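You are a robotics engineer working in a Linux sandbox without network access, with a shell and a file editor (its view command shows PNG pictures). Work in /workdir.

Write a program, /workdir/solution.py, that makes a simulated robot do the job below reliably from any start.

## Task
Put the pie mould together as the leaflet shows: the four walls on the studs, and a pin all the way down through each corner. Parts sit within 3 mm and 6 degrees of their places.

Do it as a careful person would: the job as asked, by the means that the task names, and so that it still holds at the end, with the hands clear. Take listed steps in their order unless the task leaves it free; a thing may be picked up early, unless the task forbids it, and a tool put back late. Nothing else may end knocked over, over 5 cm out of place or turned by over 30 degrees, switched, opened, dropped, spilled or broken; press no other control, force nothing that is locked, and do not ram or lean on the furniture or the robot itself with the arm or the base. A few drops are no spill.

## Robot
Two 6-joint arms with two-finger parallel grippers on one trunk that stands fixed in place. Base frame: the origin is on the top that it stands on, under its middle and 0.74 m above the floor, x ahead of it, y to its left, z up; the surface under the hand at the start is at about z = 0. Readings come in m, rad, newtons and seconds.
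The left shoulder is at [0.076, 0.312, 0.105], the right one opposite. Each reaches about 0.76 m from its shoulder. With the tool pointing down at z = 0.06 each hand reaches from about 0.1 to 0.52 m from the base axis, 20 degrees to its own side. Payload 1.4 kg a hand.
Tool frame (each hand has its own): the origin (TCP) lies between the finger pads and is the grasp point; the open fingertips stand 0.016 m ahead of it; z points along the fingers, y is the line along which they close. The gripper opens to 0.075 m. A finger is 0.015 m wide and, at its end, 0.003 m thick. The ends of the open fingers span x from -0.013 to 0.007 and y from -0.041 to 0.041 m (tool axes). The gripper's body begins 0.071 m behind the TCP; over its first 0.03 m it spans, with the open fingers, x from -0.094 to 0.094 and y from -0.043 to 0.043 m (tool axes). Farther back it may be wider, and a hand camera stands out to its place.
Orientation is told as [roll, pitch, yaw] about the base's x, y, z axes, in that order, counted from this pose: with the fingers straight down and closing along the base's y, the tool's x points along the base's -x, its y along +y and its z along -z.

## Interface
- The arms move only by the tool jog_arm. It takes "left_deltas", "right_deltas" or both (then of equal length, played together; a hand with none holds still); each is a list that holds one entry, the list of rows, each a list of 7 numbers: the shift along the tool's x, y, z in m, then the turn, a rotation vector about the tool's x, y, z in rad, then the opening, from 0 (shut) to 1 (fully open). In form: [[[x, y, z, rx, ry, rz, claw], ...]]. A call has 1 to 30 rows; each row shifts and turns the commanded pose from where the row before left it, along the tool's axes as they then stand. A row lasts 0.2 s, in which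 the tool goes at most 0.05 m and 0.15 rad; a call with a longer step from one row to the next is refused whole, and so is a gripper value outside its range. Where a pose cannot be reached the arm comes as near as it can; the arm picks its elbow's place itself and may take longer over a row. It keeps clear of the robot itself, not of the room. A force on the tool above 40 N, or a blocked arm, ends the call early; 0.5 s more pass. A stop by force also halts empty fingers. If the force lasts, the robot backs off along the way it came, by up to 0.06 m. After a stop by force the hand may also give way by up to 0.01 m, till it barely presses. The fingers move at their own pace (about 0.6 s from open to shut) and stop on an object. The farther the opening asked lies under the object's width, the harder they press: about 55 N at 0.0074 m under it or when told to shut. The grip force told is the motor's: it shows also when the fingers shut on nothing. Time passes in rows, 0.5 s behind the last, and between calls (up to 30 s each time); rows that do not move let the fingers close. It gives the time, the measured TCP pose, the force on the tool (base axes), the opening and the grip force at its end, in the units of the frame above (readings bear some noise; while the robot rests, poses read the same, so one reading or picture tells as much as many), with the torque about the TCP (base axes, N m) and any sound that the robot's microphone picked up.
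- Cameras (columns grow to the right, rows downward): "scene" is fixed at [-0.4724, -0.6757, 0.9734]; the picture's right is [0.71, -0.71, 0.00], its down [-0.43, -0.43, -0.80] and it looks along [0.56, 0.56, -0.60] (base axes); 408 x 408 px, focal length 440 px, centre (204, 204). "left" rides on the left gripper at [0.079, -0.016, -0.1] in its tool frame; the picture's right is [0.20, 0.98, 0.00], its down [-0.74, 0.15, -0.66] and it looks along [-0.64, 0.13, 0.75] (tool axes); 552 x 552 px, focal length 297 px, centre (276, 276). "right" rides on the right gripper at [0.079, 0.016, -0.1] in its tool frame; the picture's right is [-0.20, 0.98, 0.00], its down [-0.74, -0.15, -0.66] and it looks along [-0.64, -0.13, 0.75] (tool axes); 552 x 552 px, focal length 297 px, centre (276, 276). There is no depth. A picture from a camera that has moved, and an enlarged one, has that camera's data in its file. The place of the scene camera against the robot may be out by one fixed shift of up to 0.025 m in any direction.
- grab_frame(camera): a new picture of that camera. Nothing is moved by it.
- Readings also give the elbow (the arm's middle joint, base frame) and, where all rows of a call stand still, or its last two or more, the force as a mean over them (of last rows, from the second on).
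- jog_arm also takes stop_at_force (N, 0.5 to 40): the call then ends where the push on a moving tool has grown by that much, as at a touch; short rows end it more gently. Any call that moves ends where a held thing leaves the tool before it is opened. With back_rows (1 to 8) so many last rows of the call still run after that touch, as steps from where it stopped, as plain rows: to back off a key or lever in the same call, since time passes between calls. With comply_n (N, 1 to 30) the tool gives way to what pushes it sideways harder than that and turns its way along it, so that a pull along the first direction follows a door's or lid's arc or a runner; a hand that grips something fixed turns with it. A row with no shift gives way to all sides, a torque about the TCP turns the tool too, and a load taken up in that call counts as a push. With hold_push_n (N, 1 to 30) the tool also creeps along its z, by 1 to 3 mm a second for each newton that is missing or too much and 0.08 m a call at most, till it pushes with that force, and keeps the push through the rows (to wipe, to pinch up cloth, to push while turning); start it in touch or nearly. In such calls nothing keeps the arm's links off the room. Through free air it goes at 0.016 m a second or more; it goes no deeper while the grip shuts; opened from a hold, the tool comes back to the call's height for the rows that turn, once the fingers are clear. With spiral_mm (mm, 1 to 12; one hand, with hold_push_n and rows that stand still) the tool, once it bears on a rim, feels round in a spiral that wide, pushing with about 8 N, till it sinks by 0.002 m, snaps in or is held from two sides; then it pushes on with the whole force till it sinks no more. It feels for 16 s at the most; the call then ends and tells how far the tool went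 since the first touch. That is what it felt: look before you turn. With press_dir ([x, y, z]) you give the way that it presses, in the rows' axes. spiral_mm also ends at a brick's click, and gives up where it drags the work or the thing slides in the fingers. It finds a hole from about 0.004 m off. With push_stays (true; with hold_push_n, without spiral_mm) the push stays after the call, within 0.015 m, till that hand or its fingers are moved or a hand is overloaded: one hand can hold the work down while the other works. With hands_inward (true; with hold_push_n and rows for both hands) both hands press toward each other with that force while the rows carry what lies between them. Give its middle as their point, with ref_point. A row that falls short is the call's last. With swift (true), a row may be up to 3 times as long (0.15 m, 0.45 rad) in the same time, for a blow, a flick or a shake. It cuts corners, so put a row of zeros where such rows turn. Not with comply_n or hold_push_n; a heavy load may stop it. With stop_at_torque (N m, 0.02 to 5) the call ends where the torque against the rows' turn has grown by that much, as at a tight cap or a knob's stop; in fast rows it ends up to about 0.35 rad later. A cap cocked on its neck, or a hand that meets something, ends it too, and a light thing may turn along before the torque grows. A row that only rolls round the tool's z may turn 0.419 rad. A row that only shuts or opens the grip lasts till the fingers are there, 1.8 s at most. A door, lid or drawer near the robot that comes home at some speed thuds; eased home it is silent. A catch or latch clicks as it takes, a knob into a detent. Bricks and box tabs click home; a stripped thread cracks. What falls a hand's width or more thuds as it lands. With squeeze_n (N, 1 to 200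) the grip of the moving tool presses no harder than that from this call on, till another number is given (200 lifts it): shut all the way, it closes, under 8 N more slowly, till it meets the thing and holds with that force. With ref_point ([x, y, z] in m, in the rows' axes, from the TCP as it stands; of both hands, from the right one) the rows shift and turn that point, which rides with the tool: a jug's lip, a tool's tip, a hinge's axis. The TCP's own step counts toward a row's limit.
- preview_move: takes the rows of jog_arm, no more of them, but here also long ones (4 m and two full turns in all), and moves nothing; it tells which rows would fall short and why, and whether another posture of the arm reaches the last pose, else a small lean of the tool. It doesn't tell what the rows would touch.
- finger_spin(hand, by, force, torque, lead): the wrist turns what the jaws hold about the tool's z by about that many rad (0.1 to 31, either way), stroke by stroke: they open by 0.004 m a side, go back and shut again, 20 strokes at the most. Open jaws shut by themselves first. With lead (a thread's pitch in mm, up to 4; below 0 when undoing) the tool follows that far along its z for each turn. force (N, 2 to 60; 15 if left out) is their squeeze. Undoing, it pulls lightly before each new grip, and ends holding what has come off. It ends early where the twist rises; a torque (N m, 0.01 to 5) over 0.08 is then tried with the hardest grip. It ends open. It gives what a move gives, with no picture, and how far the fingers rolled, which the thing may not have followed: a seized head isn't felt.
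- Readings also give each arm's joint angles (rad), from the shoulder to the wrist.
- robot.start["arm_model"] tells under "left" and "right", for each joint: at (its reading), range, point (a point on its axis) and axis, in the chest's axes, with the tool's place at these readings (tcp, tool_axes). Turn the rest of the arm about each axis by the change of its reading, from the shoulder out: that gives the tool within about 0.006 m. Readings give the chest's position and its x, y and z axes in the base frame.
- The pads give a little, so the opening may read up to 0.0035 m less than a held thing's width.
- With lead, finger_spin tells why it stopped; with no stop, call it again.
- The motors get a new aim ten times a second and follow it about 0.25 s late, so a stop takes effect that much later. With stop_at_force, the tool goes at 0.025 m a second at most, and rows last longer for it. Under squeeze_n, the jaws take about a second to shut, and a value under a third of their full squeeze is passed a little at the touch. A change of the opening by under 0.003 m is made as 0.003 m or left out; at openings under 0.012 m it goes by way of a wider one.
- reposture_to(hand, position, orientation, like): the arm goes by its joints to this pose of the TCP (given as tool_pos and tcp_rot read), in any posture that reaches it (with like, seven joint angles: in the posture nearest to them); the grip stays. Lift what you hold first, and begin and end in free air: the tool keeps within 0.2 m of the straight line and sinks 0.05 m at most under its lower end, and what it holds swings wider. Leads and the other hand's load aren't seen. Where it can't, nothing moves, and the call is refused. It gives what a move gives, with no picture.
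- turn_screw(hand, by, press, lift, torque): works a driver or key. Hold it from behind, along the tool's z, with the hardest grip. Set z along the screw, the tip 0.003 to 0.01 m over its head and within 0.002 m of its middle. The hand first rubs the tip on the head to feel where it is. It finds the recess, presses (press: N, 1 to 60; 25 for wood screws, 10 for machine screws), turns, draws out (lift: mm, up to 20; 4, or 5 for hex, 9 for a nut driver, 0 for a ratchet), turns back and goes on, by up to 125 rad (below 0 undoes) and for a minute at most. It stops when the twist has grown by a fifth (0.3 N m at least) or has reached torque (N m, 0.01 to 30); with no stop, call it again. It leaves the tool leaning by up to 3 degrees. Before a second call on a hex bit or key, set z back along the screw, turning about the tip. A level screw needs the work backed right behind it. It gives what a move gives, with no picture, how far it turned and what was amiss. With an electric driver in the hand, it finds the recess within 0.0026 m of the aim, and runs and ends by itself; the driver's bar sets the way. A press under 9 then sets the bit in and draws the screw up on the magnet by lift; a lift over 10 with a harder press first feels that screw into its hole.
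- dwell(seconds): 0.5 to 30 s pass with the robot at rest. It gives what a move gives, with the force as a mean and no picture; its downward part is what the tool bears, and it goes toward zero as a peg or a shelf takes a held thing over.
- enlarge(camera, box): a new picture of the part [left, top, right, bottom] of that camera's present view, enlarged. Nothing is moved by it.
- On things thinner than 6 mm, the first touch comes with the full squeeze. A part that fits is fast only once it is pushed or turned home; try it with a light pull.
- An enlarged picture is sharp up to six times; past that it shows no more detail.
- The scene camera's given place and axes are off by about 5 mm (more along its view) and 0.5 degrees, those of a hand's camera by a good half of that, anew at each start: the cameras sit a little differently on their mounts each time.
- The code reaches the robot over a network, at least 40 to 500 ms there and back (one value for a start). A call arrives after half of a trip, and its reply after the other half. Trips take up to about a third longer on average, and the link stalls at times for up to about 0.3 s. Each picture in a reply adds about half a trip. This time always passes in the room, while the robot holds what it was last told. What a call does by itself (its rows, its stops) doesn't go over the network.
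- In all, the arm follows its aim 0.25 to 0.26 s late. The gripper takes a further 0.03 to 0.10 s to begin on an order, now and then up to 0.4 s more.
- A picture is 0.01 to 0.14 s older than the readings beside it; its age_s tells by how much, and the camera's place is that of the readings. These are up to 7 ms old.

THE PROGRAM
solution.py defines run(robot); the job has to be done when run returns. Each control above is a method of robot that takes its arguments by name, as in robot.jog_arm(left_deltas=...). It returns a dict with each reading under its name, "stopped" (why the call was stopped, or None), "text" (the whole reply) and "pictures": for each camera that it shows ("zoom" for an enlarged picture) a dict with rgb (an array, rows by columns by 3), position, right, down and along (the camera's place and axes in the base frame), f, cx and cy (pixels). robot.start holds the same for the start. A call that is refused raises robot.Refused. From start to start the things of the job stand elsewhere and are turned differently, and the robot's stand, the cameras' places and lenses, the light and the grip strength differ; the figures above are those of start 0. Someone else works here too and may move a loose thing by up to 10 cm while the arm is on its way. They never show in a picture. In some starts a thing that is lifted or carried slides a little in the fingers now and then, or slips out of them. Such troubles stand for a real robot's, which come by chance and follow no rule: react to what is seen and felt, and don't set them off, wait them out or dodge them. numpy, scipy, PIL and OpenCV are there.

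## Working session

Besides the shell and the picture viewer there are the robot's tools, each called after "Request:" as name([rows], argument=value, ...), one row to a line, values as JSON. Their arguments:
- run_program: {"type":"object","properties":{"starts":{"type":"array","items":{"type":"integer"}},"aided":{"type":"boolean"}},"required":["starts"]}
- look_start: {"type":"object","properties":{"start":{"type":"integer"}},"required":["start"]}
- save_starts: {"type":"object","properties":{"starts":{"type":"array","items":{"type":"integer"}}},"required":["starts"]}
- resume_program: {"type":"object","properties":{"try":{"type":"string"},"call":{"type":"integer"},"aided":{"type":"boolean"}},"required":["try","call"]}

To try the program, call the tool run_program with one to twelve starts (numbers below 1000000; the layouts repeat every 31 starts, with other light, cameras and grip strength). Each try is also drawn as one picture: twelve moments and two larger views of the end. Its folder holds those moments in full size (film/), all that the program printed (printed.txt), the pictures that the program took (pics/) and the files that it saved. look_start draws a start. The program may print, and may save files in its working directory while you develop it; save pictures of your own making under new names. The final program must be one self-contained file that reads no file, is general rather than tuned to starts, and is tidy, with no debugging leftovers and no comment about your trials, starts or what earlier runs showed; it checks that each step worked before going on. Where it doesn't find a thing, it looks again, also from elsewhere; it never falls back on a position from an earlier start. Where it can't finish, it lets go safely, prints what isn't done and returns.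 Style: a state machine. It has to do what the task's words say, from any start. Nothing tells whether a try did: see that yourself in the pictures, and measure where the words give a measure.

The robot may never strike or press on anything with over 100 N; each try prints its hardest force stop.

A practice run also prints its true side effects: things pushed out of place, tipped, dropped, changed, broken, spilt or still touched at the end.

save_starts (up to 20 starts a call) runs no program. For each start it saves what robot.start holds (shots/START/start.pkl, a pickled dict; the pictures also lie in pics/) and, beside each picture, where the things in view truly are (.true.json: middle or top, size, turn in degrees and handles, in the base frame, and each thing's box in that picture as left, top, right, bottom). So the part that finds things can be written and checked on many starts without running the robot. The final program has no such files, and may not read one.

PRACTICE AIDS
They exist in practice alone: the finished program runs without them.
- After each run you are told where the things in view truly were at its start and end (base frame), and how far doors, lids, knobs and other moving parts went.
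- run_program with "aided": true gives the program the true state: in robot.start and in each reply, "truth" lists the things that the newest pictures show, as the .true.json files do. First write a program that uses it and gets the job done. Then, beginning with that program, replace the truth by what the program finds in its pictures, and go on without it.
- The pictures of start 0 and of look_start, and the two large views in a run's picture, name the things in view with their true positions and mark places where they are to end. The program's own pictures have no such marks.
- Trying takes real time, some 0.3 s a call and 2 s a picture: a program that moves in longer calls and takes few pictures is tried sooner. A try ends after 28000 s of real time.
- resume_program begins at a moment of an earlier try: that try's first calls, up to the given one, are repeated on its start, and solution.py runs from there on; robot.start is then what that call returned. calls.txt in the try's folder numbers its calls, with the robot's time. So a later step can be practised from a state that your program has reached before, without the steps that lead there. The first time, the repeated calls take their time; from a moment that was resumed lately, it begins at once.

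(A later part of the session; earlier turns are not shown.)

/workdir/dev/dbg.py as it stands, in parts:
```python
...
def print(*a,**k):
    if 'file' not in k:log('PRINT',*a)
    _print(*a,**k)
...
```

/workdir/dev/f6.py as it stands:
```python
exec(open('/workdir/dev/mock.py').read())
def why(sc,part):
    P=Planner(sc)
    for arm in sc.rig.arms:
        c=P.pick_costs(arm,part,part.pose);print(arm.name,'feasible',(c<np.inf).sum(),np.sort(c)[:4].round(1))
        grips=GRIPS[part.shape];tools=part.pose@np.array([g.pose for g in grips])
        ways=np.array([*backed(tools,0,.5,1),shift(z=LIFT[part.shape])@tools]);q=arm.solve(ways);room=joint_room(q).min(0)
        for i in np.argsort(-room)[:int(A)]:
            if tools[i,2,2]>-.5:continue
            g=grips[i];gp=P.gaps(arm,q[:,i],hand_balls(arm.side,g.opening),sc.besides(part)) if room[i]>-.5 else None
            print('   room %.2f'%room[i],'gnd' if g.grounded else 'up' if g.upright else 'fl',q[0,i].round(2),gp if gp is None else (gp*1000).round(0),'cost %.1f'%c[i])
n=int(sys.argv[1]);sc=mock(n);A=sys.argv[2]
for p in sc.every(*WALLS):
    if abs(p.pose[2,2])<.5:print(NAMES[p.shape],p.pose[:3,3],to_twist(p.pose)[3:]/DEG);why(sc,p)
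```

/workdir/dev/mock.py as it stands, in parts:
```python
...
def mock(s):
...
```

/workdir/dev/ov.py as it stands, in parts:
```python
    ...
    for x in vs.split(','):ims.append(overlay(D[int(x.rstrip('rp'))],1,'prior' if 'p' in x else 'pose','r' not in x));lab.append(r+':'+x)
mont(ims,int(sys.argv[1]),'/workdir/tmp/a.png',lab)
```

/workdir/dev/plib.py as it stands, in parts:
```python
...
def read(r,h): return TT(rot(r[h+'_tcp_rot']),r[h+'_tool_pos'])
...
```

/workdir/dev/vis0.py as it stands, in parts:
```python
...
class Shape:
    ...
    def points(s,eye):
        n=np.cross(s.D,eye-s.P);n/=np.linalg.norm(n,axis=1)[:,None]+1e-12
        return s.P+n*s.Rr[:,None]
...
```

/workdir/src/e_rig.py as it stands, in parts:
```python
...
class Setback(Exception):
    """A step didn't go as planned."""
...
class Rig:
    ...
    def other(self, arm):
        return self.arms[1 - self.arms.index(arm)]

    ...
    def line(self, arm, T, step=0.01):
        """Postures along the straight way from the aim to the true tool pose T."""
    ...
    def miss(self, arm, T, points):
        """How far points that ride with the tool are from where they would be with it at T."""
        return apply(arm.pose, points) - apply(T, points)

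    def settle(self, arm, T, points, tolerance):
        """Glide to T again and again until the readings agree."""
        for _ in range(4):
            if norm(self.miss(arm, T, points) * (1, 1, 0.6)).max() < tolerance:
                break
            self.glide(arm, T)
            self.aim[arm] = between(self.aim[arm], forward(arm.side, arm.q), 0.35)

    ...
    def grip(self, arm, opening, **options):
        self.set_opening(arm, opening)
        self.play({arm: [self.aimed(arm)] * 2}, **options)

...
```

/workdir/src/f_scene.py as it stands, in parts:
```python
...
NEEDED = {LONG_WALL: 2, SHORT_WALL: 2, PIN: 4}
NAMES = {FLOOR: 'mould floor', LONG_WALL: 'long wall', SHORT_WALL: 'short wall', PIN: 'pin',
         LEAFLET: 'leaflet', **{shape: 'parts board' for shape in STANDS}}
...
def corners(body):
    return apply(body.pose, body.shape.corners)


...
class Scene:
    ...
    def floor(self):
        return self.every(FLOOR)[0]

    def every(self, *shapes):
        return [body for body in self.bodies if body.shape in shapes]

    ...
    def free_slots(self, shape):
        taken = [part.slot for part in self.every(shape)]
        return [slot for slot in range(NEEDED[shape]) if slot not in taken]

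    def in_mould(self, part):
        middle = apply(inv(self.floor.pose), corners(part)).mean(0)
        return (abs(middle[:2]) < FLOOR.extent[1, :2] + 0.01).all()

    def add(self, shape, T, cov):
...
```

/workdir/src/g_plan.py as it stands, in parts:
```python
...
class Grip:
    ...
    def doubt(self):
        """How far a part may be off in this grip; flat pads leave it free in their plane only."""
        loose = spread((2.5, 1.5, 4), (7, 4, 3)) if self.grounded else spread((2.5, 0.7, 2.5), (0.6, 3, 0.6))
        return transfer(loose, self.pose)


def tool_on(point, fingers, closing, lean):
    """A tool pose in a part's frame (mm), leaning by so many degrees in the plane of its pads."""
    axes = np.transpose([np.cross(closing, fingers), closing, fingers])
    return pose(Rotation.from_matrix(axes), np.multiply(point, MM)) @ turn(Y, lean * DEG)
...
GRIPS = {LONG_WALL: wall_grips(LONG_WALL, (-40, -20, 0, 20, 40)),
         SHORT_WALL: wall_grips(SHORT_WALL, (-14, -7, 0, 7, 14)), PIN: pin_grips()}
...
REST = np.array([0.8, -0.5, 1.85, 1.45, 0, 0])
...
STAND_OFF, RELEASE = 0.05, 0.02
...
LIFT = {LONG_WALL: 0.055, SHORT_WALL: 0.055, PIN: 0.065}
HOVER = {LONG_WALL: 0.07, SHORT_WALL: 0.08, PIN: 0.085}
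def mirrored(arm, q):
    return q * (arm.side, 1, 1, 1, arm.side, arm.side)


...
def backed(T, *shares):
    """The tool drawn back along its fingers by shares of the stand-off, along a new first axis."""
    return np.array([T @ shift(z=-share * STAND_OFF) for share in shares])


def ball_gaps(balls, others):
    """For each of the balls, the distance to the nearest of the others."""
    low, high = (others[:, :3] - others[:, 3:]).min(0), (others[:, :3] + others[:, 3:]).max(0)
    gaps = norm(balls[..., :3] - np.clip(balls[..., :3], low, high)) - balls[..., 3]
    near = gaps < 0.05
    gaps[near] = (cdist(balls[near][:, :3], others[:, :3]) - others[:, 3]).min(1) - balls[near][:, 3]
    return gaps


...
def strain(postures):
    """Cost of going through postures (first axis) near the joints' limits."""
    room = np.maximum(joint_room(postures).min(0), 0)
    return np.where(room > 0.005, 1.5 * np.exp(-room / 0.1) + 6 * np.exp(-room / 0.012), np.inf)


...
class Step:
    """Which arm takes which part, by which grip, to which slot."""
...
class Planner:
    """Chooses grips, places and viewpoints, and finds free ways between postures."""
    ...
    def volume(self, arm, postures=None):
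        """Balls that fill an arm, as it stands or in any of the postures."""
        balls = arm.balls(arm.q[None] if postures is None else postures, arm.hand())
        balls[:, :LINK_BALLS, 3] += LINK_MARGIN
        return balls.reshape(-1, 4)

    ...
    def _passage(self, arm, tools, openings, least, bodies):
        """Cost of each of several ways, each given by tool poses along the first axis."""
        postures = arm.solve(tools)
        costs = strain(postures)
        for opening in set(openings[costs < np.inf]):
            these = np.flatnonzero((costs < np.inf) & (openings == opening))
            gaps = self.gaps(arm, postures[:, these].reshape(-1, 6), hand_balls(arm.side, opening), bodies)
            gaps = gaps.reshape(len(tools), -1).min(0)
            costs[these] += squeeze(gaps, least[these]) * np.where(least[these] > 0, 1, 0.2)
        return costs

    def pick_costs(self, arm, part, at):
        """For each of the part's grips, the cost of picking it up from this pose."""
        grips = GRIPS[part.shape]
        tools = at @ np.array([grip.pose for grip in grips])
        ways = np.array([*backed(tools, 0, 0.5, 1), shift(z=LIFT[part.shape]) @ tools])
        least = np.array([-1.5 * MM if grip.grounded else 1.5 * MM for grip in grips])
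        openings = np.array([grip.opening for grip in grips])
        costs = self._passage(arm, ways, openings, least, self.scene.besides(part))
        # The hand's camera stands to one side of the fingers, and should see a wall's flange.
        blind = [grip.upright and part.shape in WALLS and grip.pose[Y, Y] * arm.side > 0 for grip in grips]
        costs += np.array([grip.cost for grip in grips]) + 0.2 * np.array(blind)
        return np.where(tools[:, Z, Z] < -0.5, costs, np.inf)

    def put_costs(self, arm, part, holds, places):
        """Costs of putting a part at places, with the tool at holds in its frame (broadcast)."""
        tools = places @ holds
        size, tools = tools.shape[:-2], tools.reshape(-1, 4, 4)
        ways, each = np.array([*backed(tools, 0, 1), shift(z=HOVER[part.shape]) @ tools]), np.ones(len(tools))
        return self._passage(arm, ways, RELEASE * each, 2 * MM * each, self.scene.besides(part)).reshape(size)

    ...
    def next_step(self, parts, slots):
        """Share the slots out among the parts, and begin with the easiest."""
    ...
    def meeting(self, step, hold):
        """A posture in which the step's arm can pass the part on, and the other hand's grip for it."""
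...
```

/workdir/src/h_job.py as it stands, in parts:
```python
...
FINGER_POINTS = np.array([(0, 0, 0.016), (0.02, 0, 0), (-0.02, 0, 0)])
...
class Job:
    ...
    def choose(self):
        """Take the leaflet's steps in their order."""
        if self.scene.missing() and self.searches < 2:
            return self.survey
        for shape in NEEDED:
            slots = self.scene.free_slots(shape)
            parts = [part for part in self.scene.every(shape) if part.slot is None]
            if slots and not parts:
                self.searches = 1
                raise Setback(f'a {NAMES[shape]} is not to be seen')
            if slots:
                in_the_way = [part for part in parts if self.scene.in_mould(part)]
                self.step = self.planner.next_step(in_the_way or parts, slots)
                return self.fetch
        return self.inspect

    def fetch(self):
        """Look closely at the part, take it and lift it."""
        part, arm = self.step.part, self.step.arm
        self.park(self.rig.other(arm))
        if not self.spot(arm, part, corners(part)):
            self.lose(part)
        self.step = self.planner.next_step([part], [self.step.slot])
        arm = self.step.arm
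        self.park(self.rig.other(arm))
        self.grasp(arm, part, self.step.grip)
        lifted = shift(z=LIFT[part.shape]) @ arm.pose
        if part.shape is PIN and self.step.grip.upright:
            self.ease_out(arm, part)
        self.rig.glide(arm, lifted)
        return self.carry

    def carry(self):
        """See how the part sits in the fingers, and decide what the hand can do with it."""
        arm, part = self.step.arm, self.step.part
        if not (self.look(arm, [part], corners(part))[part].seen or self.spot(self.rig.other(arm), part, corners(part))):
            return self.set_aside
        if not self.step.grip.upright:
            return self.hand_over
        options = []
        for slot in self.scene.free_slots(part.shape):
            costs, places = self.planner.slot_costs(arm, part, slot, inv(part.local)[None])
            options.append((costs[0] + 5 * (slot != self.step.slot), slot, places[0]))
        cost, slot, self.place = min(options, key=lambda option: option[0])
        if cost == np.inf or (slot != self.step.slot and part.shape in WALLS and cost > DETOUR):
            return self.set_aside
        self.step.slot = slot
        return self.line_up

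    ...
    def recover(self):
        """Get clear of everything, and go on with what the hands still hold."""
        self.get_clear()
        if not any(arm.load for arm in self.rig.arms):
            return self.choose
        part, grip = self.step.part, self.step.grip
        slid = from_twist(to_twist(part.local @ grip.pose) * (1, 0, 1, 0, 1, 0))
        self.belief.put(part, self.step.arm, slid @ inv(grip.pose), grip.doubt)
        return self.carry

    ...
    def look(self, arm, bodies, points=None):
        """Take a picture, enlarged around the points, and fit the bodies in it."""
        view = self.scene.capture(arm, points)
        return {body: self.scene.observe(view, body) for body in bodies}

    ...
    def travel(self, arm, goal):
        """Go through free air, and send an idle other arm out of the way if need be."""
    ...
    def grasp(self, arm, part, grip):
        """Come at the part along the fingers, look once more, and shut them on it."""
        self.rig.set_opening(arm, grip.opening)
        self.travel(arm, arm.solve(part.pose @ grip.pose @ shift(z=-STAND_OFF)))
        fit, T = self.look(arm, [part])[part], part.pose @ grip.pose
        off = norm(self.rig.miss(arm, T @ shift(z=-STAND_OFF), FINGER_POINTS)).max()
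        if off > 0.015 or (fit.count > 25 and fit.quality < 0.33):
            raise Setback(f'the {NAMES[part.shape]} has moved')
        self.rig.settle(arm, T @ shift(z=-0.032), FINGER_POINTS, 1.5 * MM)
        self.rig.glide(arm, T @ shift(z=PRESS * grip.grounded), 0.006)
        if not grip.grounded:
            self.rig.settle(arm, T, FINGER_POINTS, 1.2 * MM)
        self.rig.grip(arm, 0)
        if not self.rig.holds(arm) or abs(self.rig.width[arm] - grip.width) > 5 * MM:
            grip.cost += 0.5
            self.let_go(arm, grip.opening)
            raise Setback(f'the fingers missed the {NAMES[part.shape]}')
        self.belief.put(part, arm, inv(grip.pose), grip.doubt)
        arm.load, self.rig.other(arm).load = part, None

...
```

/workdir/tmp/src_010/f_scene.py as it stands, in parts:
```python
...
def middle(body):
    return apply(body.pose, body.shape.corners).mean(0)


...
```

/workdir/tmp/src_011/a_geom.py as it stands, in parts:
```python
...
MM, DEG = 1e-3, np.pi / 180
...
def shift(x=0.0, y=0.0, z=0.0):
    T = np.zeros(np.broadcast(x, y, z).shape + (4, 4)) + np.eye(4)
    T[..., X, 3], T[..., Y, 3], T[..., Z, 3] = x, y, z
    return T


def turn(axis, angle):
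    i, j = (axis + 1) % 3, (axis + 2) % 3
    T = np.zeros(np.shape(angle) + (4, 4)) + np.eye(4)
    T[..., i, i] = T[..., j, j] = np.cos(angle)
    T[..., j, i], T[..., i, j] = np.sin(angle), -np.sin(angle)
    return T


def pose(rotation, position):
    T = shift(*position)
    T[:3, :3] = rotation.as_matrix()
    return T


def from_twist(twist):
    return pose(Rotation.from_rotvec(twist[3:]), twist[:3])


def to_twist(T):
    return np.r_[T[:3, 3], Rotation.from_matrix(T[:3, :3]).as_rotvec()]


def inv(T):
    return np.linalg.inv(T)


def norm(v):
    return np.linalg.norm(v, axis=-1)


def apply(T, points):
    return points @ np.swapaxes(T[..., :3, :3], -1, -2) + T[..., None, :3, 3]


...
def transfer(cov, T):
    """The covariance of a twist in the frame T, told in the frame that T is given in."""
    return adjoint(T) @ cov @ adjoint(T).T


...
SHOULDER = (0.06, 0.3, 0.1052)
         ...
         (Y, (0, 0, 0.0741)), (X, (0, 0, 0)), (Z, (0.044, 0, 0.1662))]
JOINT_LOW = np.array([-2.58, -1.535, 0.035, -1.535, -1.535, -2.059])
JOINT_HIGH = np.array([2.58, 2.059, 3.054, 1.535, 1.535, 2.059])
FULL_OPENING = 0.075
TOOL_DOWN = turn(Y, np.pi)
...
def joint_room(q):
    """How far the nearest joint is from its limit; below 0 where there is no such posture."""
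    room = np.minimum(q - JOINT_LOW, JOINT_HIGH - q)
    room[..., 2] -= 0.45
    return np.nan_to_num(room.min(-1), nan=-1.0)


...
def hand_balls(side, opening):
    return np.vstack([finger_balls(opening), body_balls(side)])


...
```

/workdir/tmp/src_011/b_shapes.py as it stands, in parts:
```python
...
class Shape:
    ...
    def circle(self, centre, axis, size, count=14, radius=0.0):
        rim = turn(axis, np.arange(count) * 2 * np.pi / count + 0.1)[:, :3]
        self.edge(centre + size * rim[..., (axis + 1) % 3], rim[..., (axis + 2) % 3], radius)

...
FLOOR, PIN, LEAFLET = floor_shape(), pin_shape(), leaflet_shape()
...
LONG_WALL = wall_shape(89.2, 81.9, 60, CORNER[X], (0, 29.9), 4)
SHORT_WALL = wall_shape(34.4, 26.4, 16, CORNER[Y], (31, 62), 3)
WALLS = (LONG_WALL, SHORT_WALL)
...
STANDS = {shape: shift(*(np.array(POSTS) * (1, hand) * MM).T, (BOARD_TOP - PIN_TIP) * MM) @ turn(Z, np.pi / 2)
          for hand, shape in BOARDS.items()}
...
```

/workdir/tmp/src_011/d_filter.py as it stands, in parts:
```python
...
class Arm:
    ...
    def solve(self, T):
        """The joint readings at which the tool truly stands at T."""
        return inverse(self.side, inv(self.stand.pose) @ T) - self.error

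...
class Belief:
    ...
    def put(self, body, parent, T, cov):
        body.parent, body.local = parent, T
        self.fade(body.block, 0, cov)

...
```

```bash
cd /workdir && python dev/f6.py 28 6; (MOCKDIR=/workdir/tmp/mockA python dev/m1.py 28 > tmp/o1.txt 2>&1 &  MOCKDIR=/workdir/tmp/mockB python dev/m1.py 18 > tmp/o2.txt 2>&1; wait); grep -hE "=====|FETCH|HAND_OVER|SET_ASIDE|PRINT|Trace|found" tmp/mockA/log.txt tmp/mockB/log.txt | cut -c1-150 | uniq -f1 | head -50
```

```text
long wall [0.2689 0.5564 0.002 ] [ 26.9456 112.2365 112.2365]
left feasible 60 [0.6 0.6 0.9 0.9]
   room 0.63 gnd [ 0.82  0.31  1.97  0.7  -0.05  1.29] [-15.   9.  34.  40.] cost inf
   room 0.62 gnd [ 0.76  0.33  1.94  0.71 -0.06  1.24] [-15.   9.  34.  40.] cost inf
   room 0.61 gnd [ 0.88  0.28  1.99  0.7  -0.04  1.35] [-12.  12.  37.  43.] cost inf
   room 0.61 gnd [ 0.82  0.3   1.97  0.71 -0.05  1.29] [-12.  12.  37.  40.] cost inf
   room 0.61 gnd [ 0.88  0.29  1.99  0.69 -0.04  1.35] [-15.   9.  34.  40.] cost inf
   room 0.61 gnd [ 0.88  0.27  1.99  0.71 -0.04  1.35] [-9. 15. 40. 46.] cost inf
right feasible 0 [inf inf inf inf]
short wall [0.4043 0.343  0.014 ] [ 39.4613 102.8002 102.8002]
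left feasible 30 [0.7 0.8 0.8 0.9]
   room 0.66 gnd [0.18 0.29 1.91 0.66 0.22 0.9 ] [-7. 13. 29. 41.] cost inf
   room 0.66 gnd [0.17 0.31 1.89 0.66 0.22 0.88] [-7. 13. 32. 41.] cost inf
   room 0.66 gnd [0.2  0.28 1.93 0.66 0.23 0.92] [-7. 13. 27. 41.] cost inf
   room 0.66 gnd [0.22 0.26 1.94 0.66 0.23 0.93] [-7. 12. 25. 39.] cost inf
   room 0.65 gnd [0.18 0.29 1.9  0.67 0.22 0.9 ] [-7. 16. 32. 41.] cost inf
   room 0.65 gnd [0.17 0.3  1.88 0.67 0.22 0.88] [-7. 16. 35. 41.] cost inf
right feasible 0 [inf inf inf inf]
long wall [ 0.4702 -0.0874  0.0173] [-87.1501  57.6834 -48.4021]
left feasible 0 [inf inf inf inf]
right feasible 0 [inf inf inf inf]
   room -0.11 gnd [0.38 0.98 0.82 1.34 0.   1.55] [-0. 21. 40. 43.] cost inf
   room -0.11 gnd [0.42 0.98 0.82 1.34 0.   1.59] [-0. 25. 42. 41.] cost inf
   room -0.11 gnd [ 0.47  0.97  0.82  1.33 -0.35 -1.5 ] [-1. 22. 38. 40.] cost inf
   room -0.12 gnd [0.34 0.98 0.81 1.35 0.   1.51] [-0. 23. 41. 42.] cost inf
   room -0.13 gnd [0.47 0.98 0.81 1.35 0.   1.63] [-0. 25. 41. 42.] cost inf
   room -0.13 gnd [ 0.43  0.97  0.82  1.34 -0.35 -1.54] [-1. 20. 39. 40.] cost inf
   0.0 ===== 28
  27.6 FETCH long1 left slot 0 cost 13.6 grip[0.0 20.5 1.5 0.0 127.3 -127.3] 0.024
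  41.8 HAND_OVER long1 left slot 0 cost 13.6 grip[0.0 20.5 1.5 0.0 127.3 -127.3] 0.024
  90.0 PRINT Setback in choose: no hand can get at the long wall.
  98.6 PRINT Not in place: 1 of 2 long walls, 2 of 2 short walls, 4 of 4 pins
   0.0 ===== 18
  27.6 FETCH long1 left slot 0 cost 0.6 grip[0.0 0.4 52.2 180.0 0.0 0.0] 0.034
  67.6 FETCH long3 right slot 1 cost 1.0 grip[0.0 0.4 52.2 180.0 0.0 0.0] 0.034
 103.8 FETCH short2 left slot 0 cost 0.5 grip[4.1 0.4 52.5 178.5 0.0 -23.5] 0.034
 137.6 FETCH short4 right slot 1 cost 14.9 grip[14.0 13.8 31.1 0.0 127.3 -127.3] 0.075
 155.8 HAND_OVER short4 right slot 1 cost 14.5 grip[14.0 20.5 1.5 0.0 127.3 -127.3] 0.024
 155.8 SET_ASIDE short4 right slot 1 cost 14.5 grip[14.0 20.5 1.5 0.0 127.3 -127.3] 0.024
 172.4 FETCH short4 right slot 1 cost 13.9 grip[0.0 20.5 1.5 90.0 0.0 0.0] 0.024
 192.6 HAND_OVER short4 right slot 1 cost 13.9 grip[0.0 20.5 1.5 90.0 0.0 0.0] 0.024
 241.4 FETCH pin11 right slot 0 cost 1.4 grip[4.6 0.0 7.6 178.5 0.0 -23.5] 0.026
 287.6 FETCH pin10 right slot 2 cost 2.2 grip[6.4 0.0 6.1 173.9 0.0 -46.6] 0.026
 332.6 FETCH pin8 left slot 3 cost 3.3 grip[-0.2 0.0 8.9 -0.0 -165.0 -0.0] 0.026
 387.6 FETCH pin9 left slot 1 cost 5.6 grip[0.2 0.0 8.9 178.5 0.0 23.5] 0.026
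 445.0 PRINT The pie mould is put together.
```

```bash
cd /workdir && cat > dev/f7.py <<'E'
exec(open('/workdir/dev/mock.py').read())
import matplotlib;matplotlib.use('Agg');import matplotlib.pyplot as plt
fig,ax=plt.subplots(figsize=(12,8))
for n in range(31):
    sc=mock(n)
    for b in sc.bodies:
        c=corners(b)[:,:2];h=cv2.convexHull(np.float32(c))[:,0];h=np.r_[h,h[:1]]
        if b.shape in WALLS:ax.plot(-h[:,1],h[:,0],c='r' if abs(b.pose[2,2])<.5 else 'b' if b.shape is LONG_WALL else 'c',lw=.7)
        elif b.shape is FLOOR:ax.plot(-b.pose[1,3],b.pose[0,3],'k+')
        elif b.shape in STANDS:ax.plot(-b.pose[1,3],b.pose[0,3],'yo')
ax.plot([-.3,.3],[.06,.06],'ks');ax.set_aspect('equal');ax.grid();fig.savefig('/workdir/tmp/a.png',dpi=90,bbox_inches='tight')
E
python dev/f7.py
```

```text
Traceback (most recent call last):
  File "/workdir/dev/f7.py", line 2, in <module>
    import matplotlib;matplotlib.use('Agg');import matplotlib.pyplot as plt
    ^^^^^^^^^^^^^^^^^
ModuleNotFoundError: No module named 'matplotlib'
```

```bash
cd /workdir && cat > dev/f7.py <<'E'
exec(open('/workdir/dev/mock.py').read())
im=np.full((760,1300,3),255,np.uint8);px=lambda p:np.int32(np.c_[650-p[...,1].ravel()*1000,720-p[...,0].ravel()*1000])
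for k in range(-6,7):cv2.line(im,(650+k*100,0),(650+k*100,760),(225,)*3);cv2.line(im,(0,720-abs(k)*100),(1300,720-abs(k)*100),(225,)*3)
for n in range(31):
    sc=mock(n)
    for b in sc.bodies:
        if b.shape in WALLS:cv2.polylines(im,[cv2.convexHull(px(corners(b)))],True,(0,0,255) if abs(b.pose[2,2])<.5 else (255,0,0) if b.shape is LONG_WALL else (200,200,0))
        elif b.shape is FLOOR:cv2.circle(im,px(b.pose[:2,3])[0].tolist(),5,(0,0,0),-1)
        elif b.shape in STANDS:cv2.circle(im,px(b.pose[:2,3])[0].tolist(),5,(0,160,0),-1)
for y in(-.3,.3):c=px(np.array([.06,y]))[0].tolist();cv2.circle(im,c,30,(0,0,0),2);cv2.circle(im,c,490,(150,150,150),1)
cv2.imwrite('/workdir/tmp/a.png',im)
E
python dev/f7.py
```

```text
(no output)
```

View /workdir/tmp/a.png

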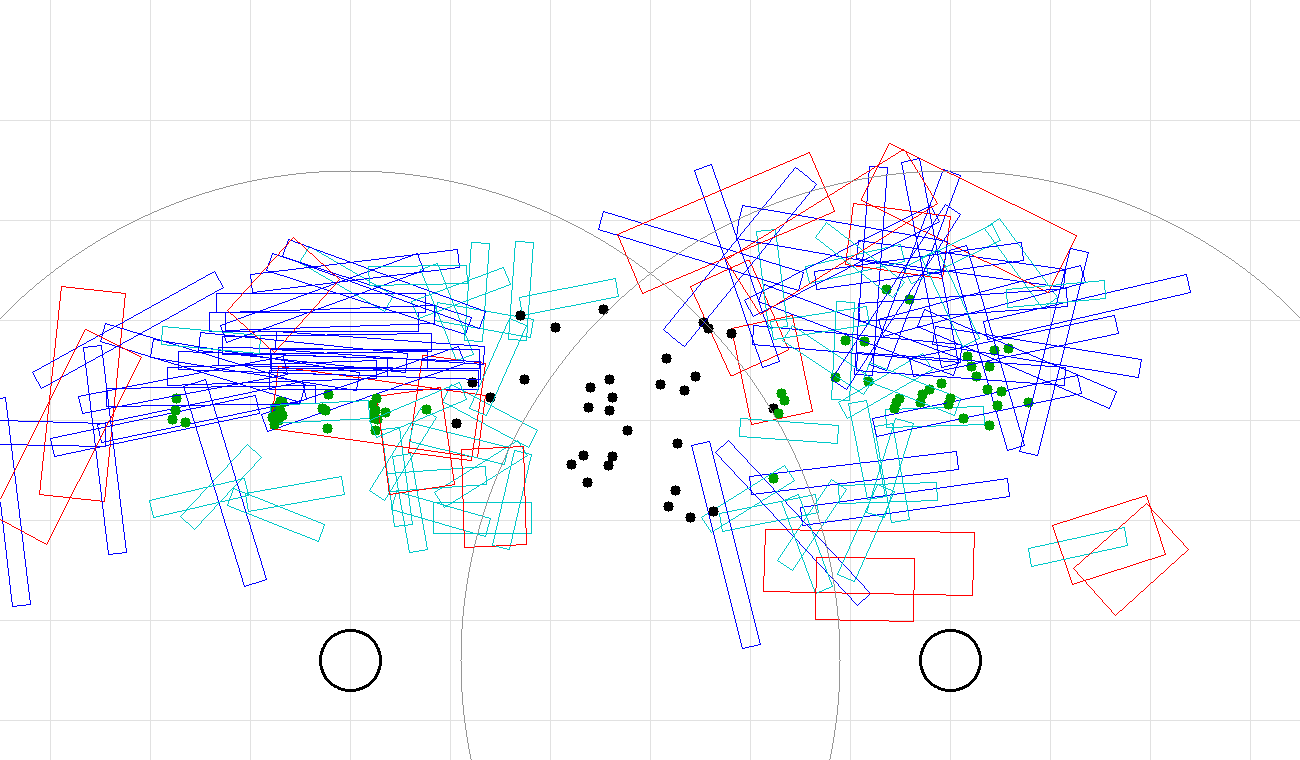

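```bash
cd /workdir && cp -r src tmp/src_012 && python - <<'E'
import re
def sub(f,a,b,c=1):
    s=open(f).read();assert s.count(a)>=1,(f,a);assert c==0 or s.count(a)==c,(f,a,s.count(a));open(f,'w').write(s.replace(a,b))
sub('src/a_geom.py','''    room = np.minimum(q - JOINT_LOW, JOINT_HIGH - q)
    room[..., 2] -= 0.45
    return np.nan_to_num(room.min(-1), nan=-1.0)
''','''    return np.nan_to_num(np.minimum(q - JOINT_LOW, JOINT_HIGH - q).min(-1), nan=-1.0)
''')
sub('src/a_geom.py','''JOINT_LOW = np.array([-2.58, -1.535, 0.035, -1.535, -1.535, -2.059])
JOINT_HIGH = np.array([2.58, 2.059, 3.054, 1.535, 1.535, 2.059])
''','''# The elbow's range is cut short at both ends, where the arm would be straight or folded tight.
JOINT_LOW = np.array([-2.58, -1.535, 0.485, -1.535, -1.535, -2.059])
JOINT_HIGH = np.array([2.58, 2.059, 2.85, 1.535, 1.535, 2.059])
''')
sub('src/g_plan.py','''def ball_gaps(''','''def tipped(arm, tools):
    """Tool poses, tipped outward by up to 12 degrees where the arm would be nearly straight."""
    x, y, z = np.moveaxis(tools[..., :3, 3], -1, 0)
    hinges = shift(x, y, z) @ turn(Z, np.arctan2(y - arm.side * SHOULDER[Y], x - SHOULDER[X]))
    for _ in range(4):
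        bent = arm.solve(tools)[..., 2] > JOINT_LOW[2] + 0.15
        tools = hinges @ turn(Y, np.where(bent, 0, -3 * DEG)) @ inv(hinges) @ tools
    return tools


def pick_way(arm, shape, tools, upright):
    """The tool at the grip, near it, at its stand-off and lifted; a standing wall can tip along."""
    way = tipped(arm, np.array([*backed(tools, 0, 0.64, 1), shift(z=LIFT[shape]) @ tools]))
    way[0] = np.where(np.logical_and(upright, shape in WALLS)[..., None, None], way[0], tools)
    return way


def ball_gaps(''')
sub('src/g_plan.py','''        ways = np.array([*backed(tools, 0, 0.5, 1), shift(z=LIFT[part.shape]) @ tools])
        least''','''        ways = pick_way(arm, part.shape, tools, [grip.upright for grip in grips])
        least''')
sub('src/g_plan.py','''        costs += np.array([grip.cost for grip in grips]) + 0.2 * np.array(blind)
''','''        costs += np.array([grip.cost for grip in grips]) + 0.2 * np.array(blind)
        costs += 10 * norm((ways[0] - tools)[:, :3, Z])
''')
sub('src/g_plan.py','''        postures = arm.solve(tools)
        costs = strain(postures)
''','''        postures, other = arm.solve(tools), self.rig.other(arm)
        costs, parked = strain(postures), self.volume(other, mirrored(other, REST)[None])
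''')
sub('src/g_plan.py','''            gaps = self.gaps(arm, postures[:, these].reshape(-1, 6), hand_balls(arm.side, opening), bodies)
''','''            hand = hand_balls(arm.side, opening)
            gaps = self.gaps(arm, postures[:, these].reshape(-1, 6), hand, bodies, parked)
''')
sub('src/g_plan.py','''        ways, each = np.array([*backed(tools, 0, 1), shift(z=HOVER[part.shape]) @ tools]), np.ones(len(tools))
''','''        ways = np.array([tools, *tipped(arm, np.array([*backed(tools, 1), shift(z=HOVER[part.shape]) @ tools]))])
        each = np.ones(len(tools))
''') if 0 else None
sub('src/f_scene.py','''        middle = apply(inv(self.floor.pose), corners(part)).mean(0)
        return (abs(middle[:2]) < FLOOR.extent[1, :2] + 0.01).all()
''','''        points = apply(inv(self.floor.pose) @ part.pose, part.shape.points)
        return (abs(points[:, :2]) < FLOOR.extent[1, :2]).all(1).any()
''')
sub('src/f_scene.py','''    def in_mould(self''','''    def due(self):
        """The kind of part that the leaflet asks for next."""
        return next(filter(self.free_slots, NEEDED), None)

    def in_mould(self''')
sub('src/h_job.py','''        """Take the leaflet's steps in their order."""
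        if self.scene.missing() and self.searches < 2:
            return self.survey
        for shape in NEEDED:
            slots = self.scene.free_slots(shape)
            parts = [part for part in self.scene.every(shape) if part.slot is None]
            if slots and not parts:
                self.searches = 1
                raise Setback(f'a {NAMES[shape]} is not to be seen')
            if slots:
                in_the_way = [part for part in parts if self.scene.in_mould(part)]
                self.step = self.planner.next_step(in_the_way or parts, slots)
                return self.fetch
        return self.inspect
''','''        """Take the leaflet's steps in their order, but first clear the mould of loose parts."""
        missing, due = self.scene.missing(), self.scene.due()
        if missing and self.searches < 2:
            return self.survey
        if due is None:
            return self.inspect
        loose = [part for part in self.scene.every(*NEEDED) if part.slot is None]
        parts = [part for part in loose if part.shape is due]
        if FLOOR in missing or not parts:
            self.searches = 1
            raise Setback(f'a {NAMES[FLOOR if FLOOR in missing else due]} is not to be seen')
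        parts = [part for part in loose if self.scene.in_mould(part)][:1] or parts
        self.step = self.planner.next_step(parts, self.scene.free_slots(parts[0].shape))
        return self.fetch
''')
sub('src/h_job.py','''        self.grasp(arm, part, self.step.grip)
        lifted = shift(z=LIFT[part.shape]) @ arm.pose
''','''        self.grasp(arm, part, self.step.grip)
        lifted = tipped(arm, shift(z=LIFT[part.shape]) @ arm.pose)
''')
sub('src/h_job.py','''        if not self.step.grip.upright:
            return self.hand_over
''','''        if part.shape is not self.scene.due():
            return self.set_aside
        if not self.step.grip.upright:
            return self.hand_over
''')
sub('src/h_job.py','''        self.travel(arm, arm.solve(part.pose @ grip.pose @ shift(z=-STAND_OFF)))
        fit, T = self.look(arm, [part])[part], part.pose @ grip.pose
        off = norm(self.rig.miss(arm, T @ shift(z=-STAND_OFF), FINGER_POINTS)).max()
        if off > 0.015 or (fit.count > 25 and fit.quality < 0.33):
            raise Setback(f'the {NAMES[part.shape]} has moved')
        self.rig.settle(arm, T @ shift(z=-0.032), FINGER_POINTS, 1.5 * MM)
''','''        self.travel(arm, arm.solve(tipped(arm, part.pose @ grip.pose @ shift(z=-STAND_OFF))))
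        fit = self.look(arm, [part])[part]
        T, near, stand_off, _ = pick_way(arm, part.shape, part.pose @ grip.pose, grip.upright)
        off = norm(self.rig.miss(arm, stand_off, FINGER_POINTS)).max()
        if off > 0.015 or (fit.count > 25 and fit.quality < 0.33):
            raise Setback(f'the {NAMES[part.shape]} has moved')
        self.rig.settle(arm, near, FINGER_POINTS, 1.5 * MM)
''')
sub('src/h_job.py','''        self.belief.put(part, arm, inv(grip.pose), grip.doubt)
        arm.load''','''        self.belief.put(part, arm, grip.flat(inv(T) @ part.pose), grip.doubt)
        arm.load''')
sub('src/h_job.py','''        slid = from_twist(to_twist(part.local @ grip.pose) * (1, 0, 1, 0, 1, 0))
        self.belief.put(part, self.step.arm, slid @ inv(grip.pose), grip.doubt)
''','''        self.belief.put(part, self.step.arm, grip.flat(part.local), grip.doubt)
''')
sub('src/g_plan.py','''        return transfer(loose, self.pose)
''','''        return transfer(loose, self.pose)

    def flat(self, T):
        """The part's pose in the tool's frame that is nearest to T and lies flat on the pads."""
        return from_twist(to_twist(T @ self.pose) * (1, 0, 1, 0, 1, 0)) @ inv(self.pose)
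''')
E
grep -n "JOINT_LOW\|JOINT_HIGH" src/*.py; (MOCKDIR=/workdir/tmp/mockA python dev/m1.py 28 23 > tmp/o1.txt 2>&1 &  MOCKDIR=/workdir/tmp/mockB python dev/m1.py 18 9 > tmp/o2.txt 2>&1; wait); grep -hE "=====|FETCH|HAND_OVER|SET_ASIDE|PRINT|Trace|found|Error" tmp/mockA/log.txt tmp/mockB/log.txt | cut -c1-150 | uniq -f1 | head -80
```

```text
src/a_geom.py:91:JOINT_LOW = np.array([-2.58, -1.535, 0.485, -1.535, -1.535, -2.059])
src/a_geom.py:92:JOINT_HIGH = np.array([2.58, 2.059, 2.85, 1.535, 1.535, 2.059])
src/a_geom.py:136:    return np.nan_to_num(np.minimum(q - JOINT_LOW, JOINT_HIGH - q).min(-1), nan=-1.0)
src/e_rig.py:127:        self.play({arm: np.clip(postures[np.isfinite(postures).all(1)], JOINT_LOW + 0.02, JOINT_HIGH - 0.02)})
src/g_plan.py:102:        bent = arm.solve(tools)[..., 2] > JOINT_LOW[2] + 0.15
src/g_plan.py:284:        postures = self.rng.uniform(JOINT_LOW, JOINT_HIGH, (60000, 6))
   0.0 ===== 28
  27.6 FETCH long1 left slot 0 cost 13.6 grip[0.0 20.5 1.5 0.0 127.3 -127.3] 0.024
  42.4 HAND_OVER long1 left slot 0 cost 13.6 grip[0.0 20.5 1.5 0.0 127.3 -127.3] 0.024
  91.2 FETCH long3 right slot 1 cost 14.3 grip[0.0 -3.7 30.0 -80.0 0.0 0.0] 0.075
 108.4 HAND_OVER long3 right slot 1 cost 14.3 grip[0.0 -3.7 30.0 -80.0 0.0 0.0] 0.075
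 132.6 SET_ASIDE long3 left slot 1 cost 14.3 grip[35.9 0.4 52.5 0.0 165.0 0.0] 0.034
 147.4 FETCH long3 right slot 1 cost 0.7 grip[-4.1 0.4 52.5 0.0 165.0 0.0] 0.034
 193.4 FETCH short4 right slot 0 cost 0.8 grip[-8.0 0.4 53.5 0.0 150.0 0.0] 0.034
 236.0 FETCH short2 left slot 1 cost 13.8 grip[7.0 20.5 1.5 90.0 0.0 0.0] 0.024
 254.0 HAND_OVER short2 left slot 1 cost 13.7 grip[0.0 20.5 1.5 90.0 0.0 0.0] 0.024
 254.0 SET_ASIDE short2 left slot 1 cost 13.7 grip[0.0 20.5 1.5 90.0 0.0 0.0] 0.024
 272.4 FETCH short2 left slot 1 cost 13.8 grip[0.0 20.5 1.5 90.0 0.0 0.0] 0.024
 291.0 HAND_OVER short2 left slot 1 cost 13.8 grip[0.0 20.5 1.5 0.0 127.3 -127.3] 0.024
 338.6 FETCH pin11 left slot 1 cost 1.4 grip[-4.6 0.0 7.6 0.0 165.0 0.0] 0.026
 388.4 FETCH pin10 left slot 0 cost 1.5 grip[-4.6 0.0 7.6 0.0 165.0 0.0] 0.026
 438.4 FETCH pin8 left slot 3 cost 2.2 grip[7.8 0.0 4.2 166.3 0.0 -68.9] 0.026
 484.8 FETCH pin9 right slot 2 cost 2.9 grip[6.4 0.0 6.1 173.9 0.0 -46.6] 0.026
 545.8 PRINT The pie mould is put together.
 545.8 ===== 23
  29.2 FETCH long1 left slot 1 cost 0.6 grip[0.0 0.4 52.2 0.0 180.0 0.0] 0.034
  63.4 FETCH long3 right slot 0 cost 1.3 grip[11.3 0.4 55.1 166.3 0.0 -68.9] 0.034
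  94.2 FETCH short2 left slot 0 cost 0.9 grip[-4.1 0.4 52.5 0.0 165.0 0.0] 0.034
 140.2 PRINT Setback in choose: no hand can get at the short wall.
 150.2 PRINT Not in place: 1 of 2 short walls, 4 of 4 pins
   0.0 ===== 18
  27.6 FETCH long1 left slot 0 cost 0.6 grip[0.0 0.4 52.2 180.0 0.0 0.0] 0.034
  67.4 FETCH long3 right slot 1 cost 1.0 grip[0.0 0.4 52.2 180.0 0.0 0.0] 0.034
 105.6 FETCH short2 left slot 0 cost 0.5 grip[4.1 0.4 52.5 178.5 0.0 -23.5] 0.034
 137.2 FETCH short4 right slot 1 cost 14.9 grip[14.0 13.8 31.1 0.0 127.3 -127.3] 0.075
 155.0 HAND_OVER short4 right slot 1 cost 14.5 grip[14.0 20.5 1.5 0.0 127.3 -127.3] 0.024
 206.4 FETCH pin10 right slot 0 cost 1.5 grip[4.6 0.0 7.6 178.5 0.0 -23.5] 0.026
 253.2 FETCH pin11 right slot 2 cost 2.0 grip[6.4 0.0 6.1 173.9 0.0 -46.6] 0.026
 301.0 FETCH pin8 left slot 3 cost 3.3 grip[-0.2 0.0 8.9 -0.0 -165.0 -0.0] 0.026
 355.4 FETCH pin9 left slot 1 cost 5.6 grip[0.2 0.0 8.9 178.5 0.0 23.5] 0.026
 416.2 PRINT The pie mould is put together.
 416.2 ===== 9
  27.6 FETCH short2 left slot 0 cost 14.5 grip[7.0 13.8 31.1 0.0 127.3 -127.3] 0.075
  41.4 SET_ASIDE short2 left slot 0 cost 14.5 grip[7.0 13.8 31.1 0.0 127.3 -127.3] 0.075
  41.4 PRINT Setback in set_aside: there is no room to put the short wall down.
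  41.4 SET_ASIDE short2 left slot 0 cost 14.5 grip[7.0 13.8 31.1 0.0 127.3 -127.3] 0.075
  41.4 PRINT Setback in set_aside: there is no room to put the short wall down.
  41.4 SET_ASIDE short2 left slot 0 cost 14.5 grip[7.0 13.8 31.1 0.0 127.3 -127.3] 0.075
  41.4 PRINT Setback in set_aside: there is no room to put the short wall down.
  41.4 SET_ASIDE short2 left slot 0 cost 14.5 grip[7.0 13.8 31.1 0.0 127.3 -127.3] 0.075
  41.4 PRINT Setback in set_aside: there is no room to put the short wall down.
  41.4 SET_ASIDE short2 left slot 0 cost 14.5 grip[7.0 13.8 31.1 0.0 127.3 -127.3] 0.075
  41.4 PRINT Setback in set_aside: there is no room to put the short wall down.
  41.4 SET_ASIDE short2 left slot 0 cost 14.5 grip[7.0 13.8 31.1 0.0 127.3 -127.3] 0.075
  41.4 PRINT Setback in set_aside: there is no room to put the short wall down.
  41.4 SET_ASIDE short2 left slot 0 cost 14.5 grip[7.0 13.8 31.1 0.0 127.3 -127.3] 0.075
  41.4 PRINT Setback in set_aside: there is no room to put the short wall down.
  41.4 SET_ASIDE short2 left slot 0 cost 14.5 grip[7.0 13.8 31.1 0.0 127.3 -127.3] 0.075
  41.4 PRINT Setback in set_aside: there is no room to put the short wall down.
  41.4 SET_ASIDE short2 left slot 0 cost 14.5 grip[7.0 13.8 31.1 0.0 127.3 -127.3] 0.075
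  41.4 PRINT Setback in set_aside: there is no room to put the short wall down.
  41.4 SET_ASIDE short2 left slot 0 cost 14.5 grip[7.0 13.8 31.1 0.0 127.3 -127.3] 0.075
  41.4 PRINT Setback in set_aside: there is no room to put the short wall down.
  41.4 SET_ASIDE short2 left slot 0 cost 14.5 grip[7.0 13.8 31.1 0.0 127.3 -127.3] 0.075
  41.4 PRINT Setback in set_aside: there is no room to put the short wall down.
  41.4 SET_ASIDE short2 left slot 0 cost 14.5 grip[7.0 13.8 31.1 0.0 127.3 -127.3] 0.075
  41.4 PRINT Setback in set_aside: there is no room to put the short wall down.
  41.4 SET_ASIDE short2 left slot 0 cost 14.5 grip[7.0 13.8 31.1 0.0 127.3 -127.3] 0.075
  41.4 PRINT Setback in set_aside: there is no room to put the short wall down.
  41.4 SET_ASIDE short2 left slot 0 cost 14.5 grip[7.0 13.8 31.1 0.0 127.3 -127.3] 0.075
  41.4 PRINT Setback in set_aside: there is no room to put the short wall down.
  41.4 SET_ASIDE short2 left slot 0 cost 14.5 grip[7.0 13.8 31.1 0.0 127.3 -127.3] 0.075
  41.4 PRINT Setback in set_aside: there is no room to put the short wall down.
  41.4 PRINT Setback in give_up: there is no room to put the short wall down.
  41.4 PRINT Not in place: 2 of 2 long walls, 2 of 2 short walls, 4 of 4 pins
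```

```bash
cd /workdir && python dev/f6.py 23 12 | tail -13; cat > dev/f8.py <<'E'
exec(open('/workdir/dev/mock.py').read())
n=int(sys.argv[1]);sc=mock(n);P=Planner(sc)
part=[p for p in sc.every(SHORT_WALL) if abs(p.pose[2,2])<.5][0]
for arm in sc.rig.arms:
  for g in GRIPS[SHORT_WALL]:
    if not g.upright and not g.grounded:
        giving=hand_balls(arm.side,g.width);leaving=np.vstack([carry(g.pose,giving),*carry(backed(g.pose,0,.4),hand_balls(arm.side,g.width+.012))]);gaps=[]
        for u in GRIPS[SHORT_WALL]:
            if u.upright:
                way=backed(u.pose,0,.4,1);taking=np.vstack([carry(way,hand_balls(-arm.side,gap)) for gap in(u.opening,u.width)]);gaps.append(ball_gaps(taking,leaving).min())
        t0=time.time();r=[P.meeting(Step(0,part,1,arm,g),g.pose) is not None for _ in range(3)]
        print(arm.name,(to_twist(g.pose)/[MM,MM,MM,DEG,DEG,DEG]).round(),'free',(np.array(gaps)>.004).sum(),'of',len(gaps),r,'%.1fs'%((time.time()-t0)/3))
E
python dev/f8.py 28
```

```text
right feasible 0 [inf inf inf inf]
   room 0.34 fl [ 0.95 -0.3   2.5   0.95 -0.   -0.6 ] [-2. 13. 20. 23.] cost inf
   room 0.33 fl [ 0.93 -0.33  2.52  0.96 -0.   -0.62] [-2. 13. 20. 23.] cost inf
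   room 0.32 gnd [ 0.95 -0.23  2.53  0.95 -0.14 -0.61] [-15.   0.  13.   7.] cost inf
   room 0.32 fl [ 0.9  -0.36  2.53  0.97 -0.   -0.65] [-3. 14. 21. 23.] cost inf
   room 0.32 gnd [ 1.02 -0.31  2.53  0.96 -0.08 -0.54] [-10.  -3.   5.   4.] cost inf
   room 0.32 gnd [ 0.95 -0.24  2.52  0.96 -0.14 -0.61] [-12.   0.  14.   9.] cost inf
   room 0.31 gnd [ 1.02 -0.3   2.54  0.95 -0.08 -0.53] [-11.  -4.   4.   3.] cost inf
   room 0.31 gnd [ 0.93 -0.26  2.54  0.96 -0.14 -0.64] [-15.  -0.  13.   7.] cost inf
   room 0.30 gnd [ 0.92 -0.26  2.54  0.97 -0.14 -0.64] [-12.   0.  14.   9.] cost inf
   room 0.30 gnd [ 0.94 -0.24  2.51  0.98 -0.14 -0.62] [-9.  3. 15. 10.] cost inf
   room 0.30 fl [ 0.88 -0.38  2.55  0.98 -0.   -0.68] [-3. 15. 22. 24.] cost inf
   room 0.30 gnd [ 1.   -0.34  2.55  0.97 -0.07 -0.56] [-10.  -3.   5.   4.] cost inf
left [ -14.   20.    2.    0.  127. -127.] free 120 of 120 [True, True, True] 1.9s
left [ -19.   20.    2.  -21.  116. -116.] free 120 of 120 [True, True, True] 1.7s
left [-14.  20.   2.  90.   0.   0.] free 120 of 120 [False, False, True] 3.0s
left [ -9.  20.   2.  89. -16. -16.] free 120 of 120 [False, True, True] 3.0s
left [  -7.   20.    2.    0.  127. -127.] free 120 of 120 [True, True, True] 1.8s
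left [ -12.   20.    2.  -21.  116. -116.] free 120 of 120 [True, True, True] 1.7s
left [-7. 20.  2. 90.  0.  0.] free 120 of 120 [False, False, True] 3.3s
left [ -2.  20.   2.  89. -16. -16.] free 120 of 120 [False, False, True] 3.1s
left [   0.   20.    2.    0.  127. -127.] free 120 of 120 [True, True, True] 1.9s
left [  -5.   20.    2.  -21.  116. -116.] free 120 of 120 [True, True, True] 1.5s
left [ 0. 20.  2. 90.  0.  0.] free 120 of 120 [True, True, False] 2.6s
left [  5.  20.   2.  89. -16. -16.] free 120 of 120 [True, True, False] 2.6s
left [   7.   20.    2.    0.  127. -127.] free 120 of 120 [True, True, True] 1.9s
left [   2.   20.    2.  -21.  116. -116.] free 120 of 120 [True, True, True] 1.5s
left [ 7. 20.  2. 90.  0.  0.] free 120 of 120 [False, False, True] 2.2s
left [ 12.  20.   2.  89. -16. -16.] free 120 of 120 [False, True, False] 3.1s
left [  14.   20.    2.    0.  127. -127.] free 120 of 120 [True, True, True] 1.8s
left [   9.   20.    2.  -21.  116. -116.] free 120 of 120 [True, True, True] 1.6s
left [14. 20.  2. 90.  0.  0.] free 120 of 120 [True, False, True] 2.3s
left [ 19.  20.   2.  89. -16. -16.] free 120 of 120 [True, True, False] 3.1s
right [ -14.   20.    2.    0.  127. -127.] free 120 of 120 [True, True, True] 1.3s
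right [ -19.   20.    2.  -21.  116. -116.] free 120 of 120 [True, True, True] 1.4s
right [-14.  20.   2.  90.   0.   0.] free 120 of 120 [True, True, True] 1.2s
right [ -9.  20.   2.  89. -16. -16.] free 120 of 120 [True, True, True] 1.1s
right [  -7.   20.    2.    0.  127. -127.] free 120 of 120 [True, True, True] 1.0s
right [ -12.   20.    2.  -21.  116. -116.] free 120 of 120 [True, True, True] 1.5s
right [-7. 20.  2. 90.  0.  0.] free 120 of 120 [True, True, True] 1.6s
right [ -2.  20.   2.  89. -16. -16.] free 120 of 120 [True, True, True] 1.7s
right [   0.   20.    2.    0.  127. -127.] free 120 of 120 [True, True, True] 1.7s
right [  -5.   20.    2.  -21.  116. -116.] free 120 of 120 [True, True, True] 1.6s
right [ 0. 20.  2. 90.  0.  0.] free 120 of 120 [True, True, True] 1.6s
right [  5.  20.   2.  89. -16. -16.] free 120 of 120 [True, True, True] 1.5s
right [   7.   20.    2.    0.  127. -127.] free 120 of 120 [True, True, True] 1.7s
right [   2.   20.    2.  -21.  116. -116.] free 120 of 120 [True, True, True] 1.6s
right [ 7. 20.  2. 90.  0.  0.] free 120 of 120 [True, True, True] 1.7s
right [ 12.  20.   2.  89. -16. -16.] free 120 of 120 [True, True, True] 1.6s
right [  14.   20.    2.    0.  127. -127.] free 120 of 120 [True, True, True] 1.5s
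right [   9.   20.    2.  -21.  116. -116.] free 120 of 120 [True, True, True] 1.8s
right [14. 20.  2. 90.  0.  0.] free 120 of 120 [True, True, True] 1.5s
right [ 19.  20.   2.  89. -16. -16.] free 120 of 120 [True, True, True] 1.3s
```

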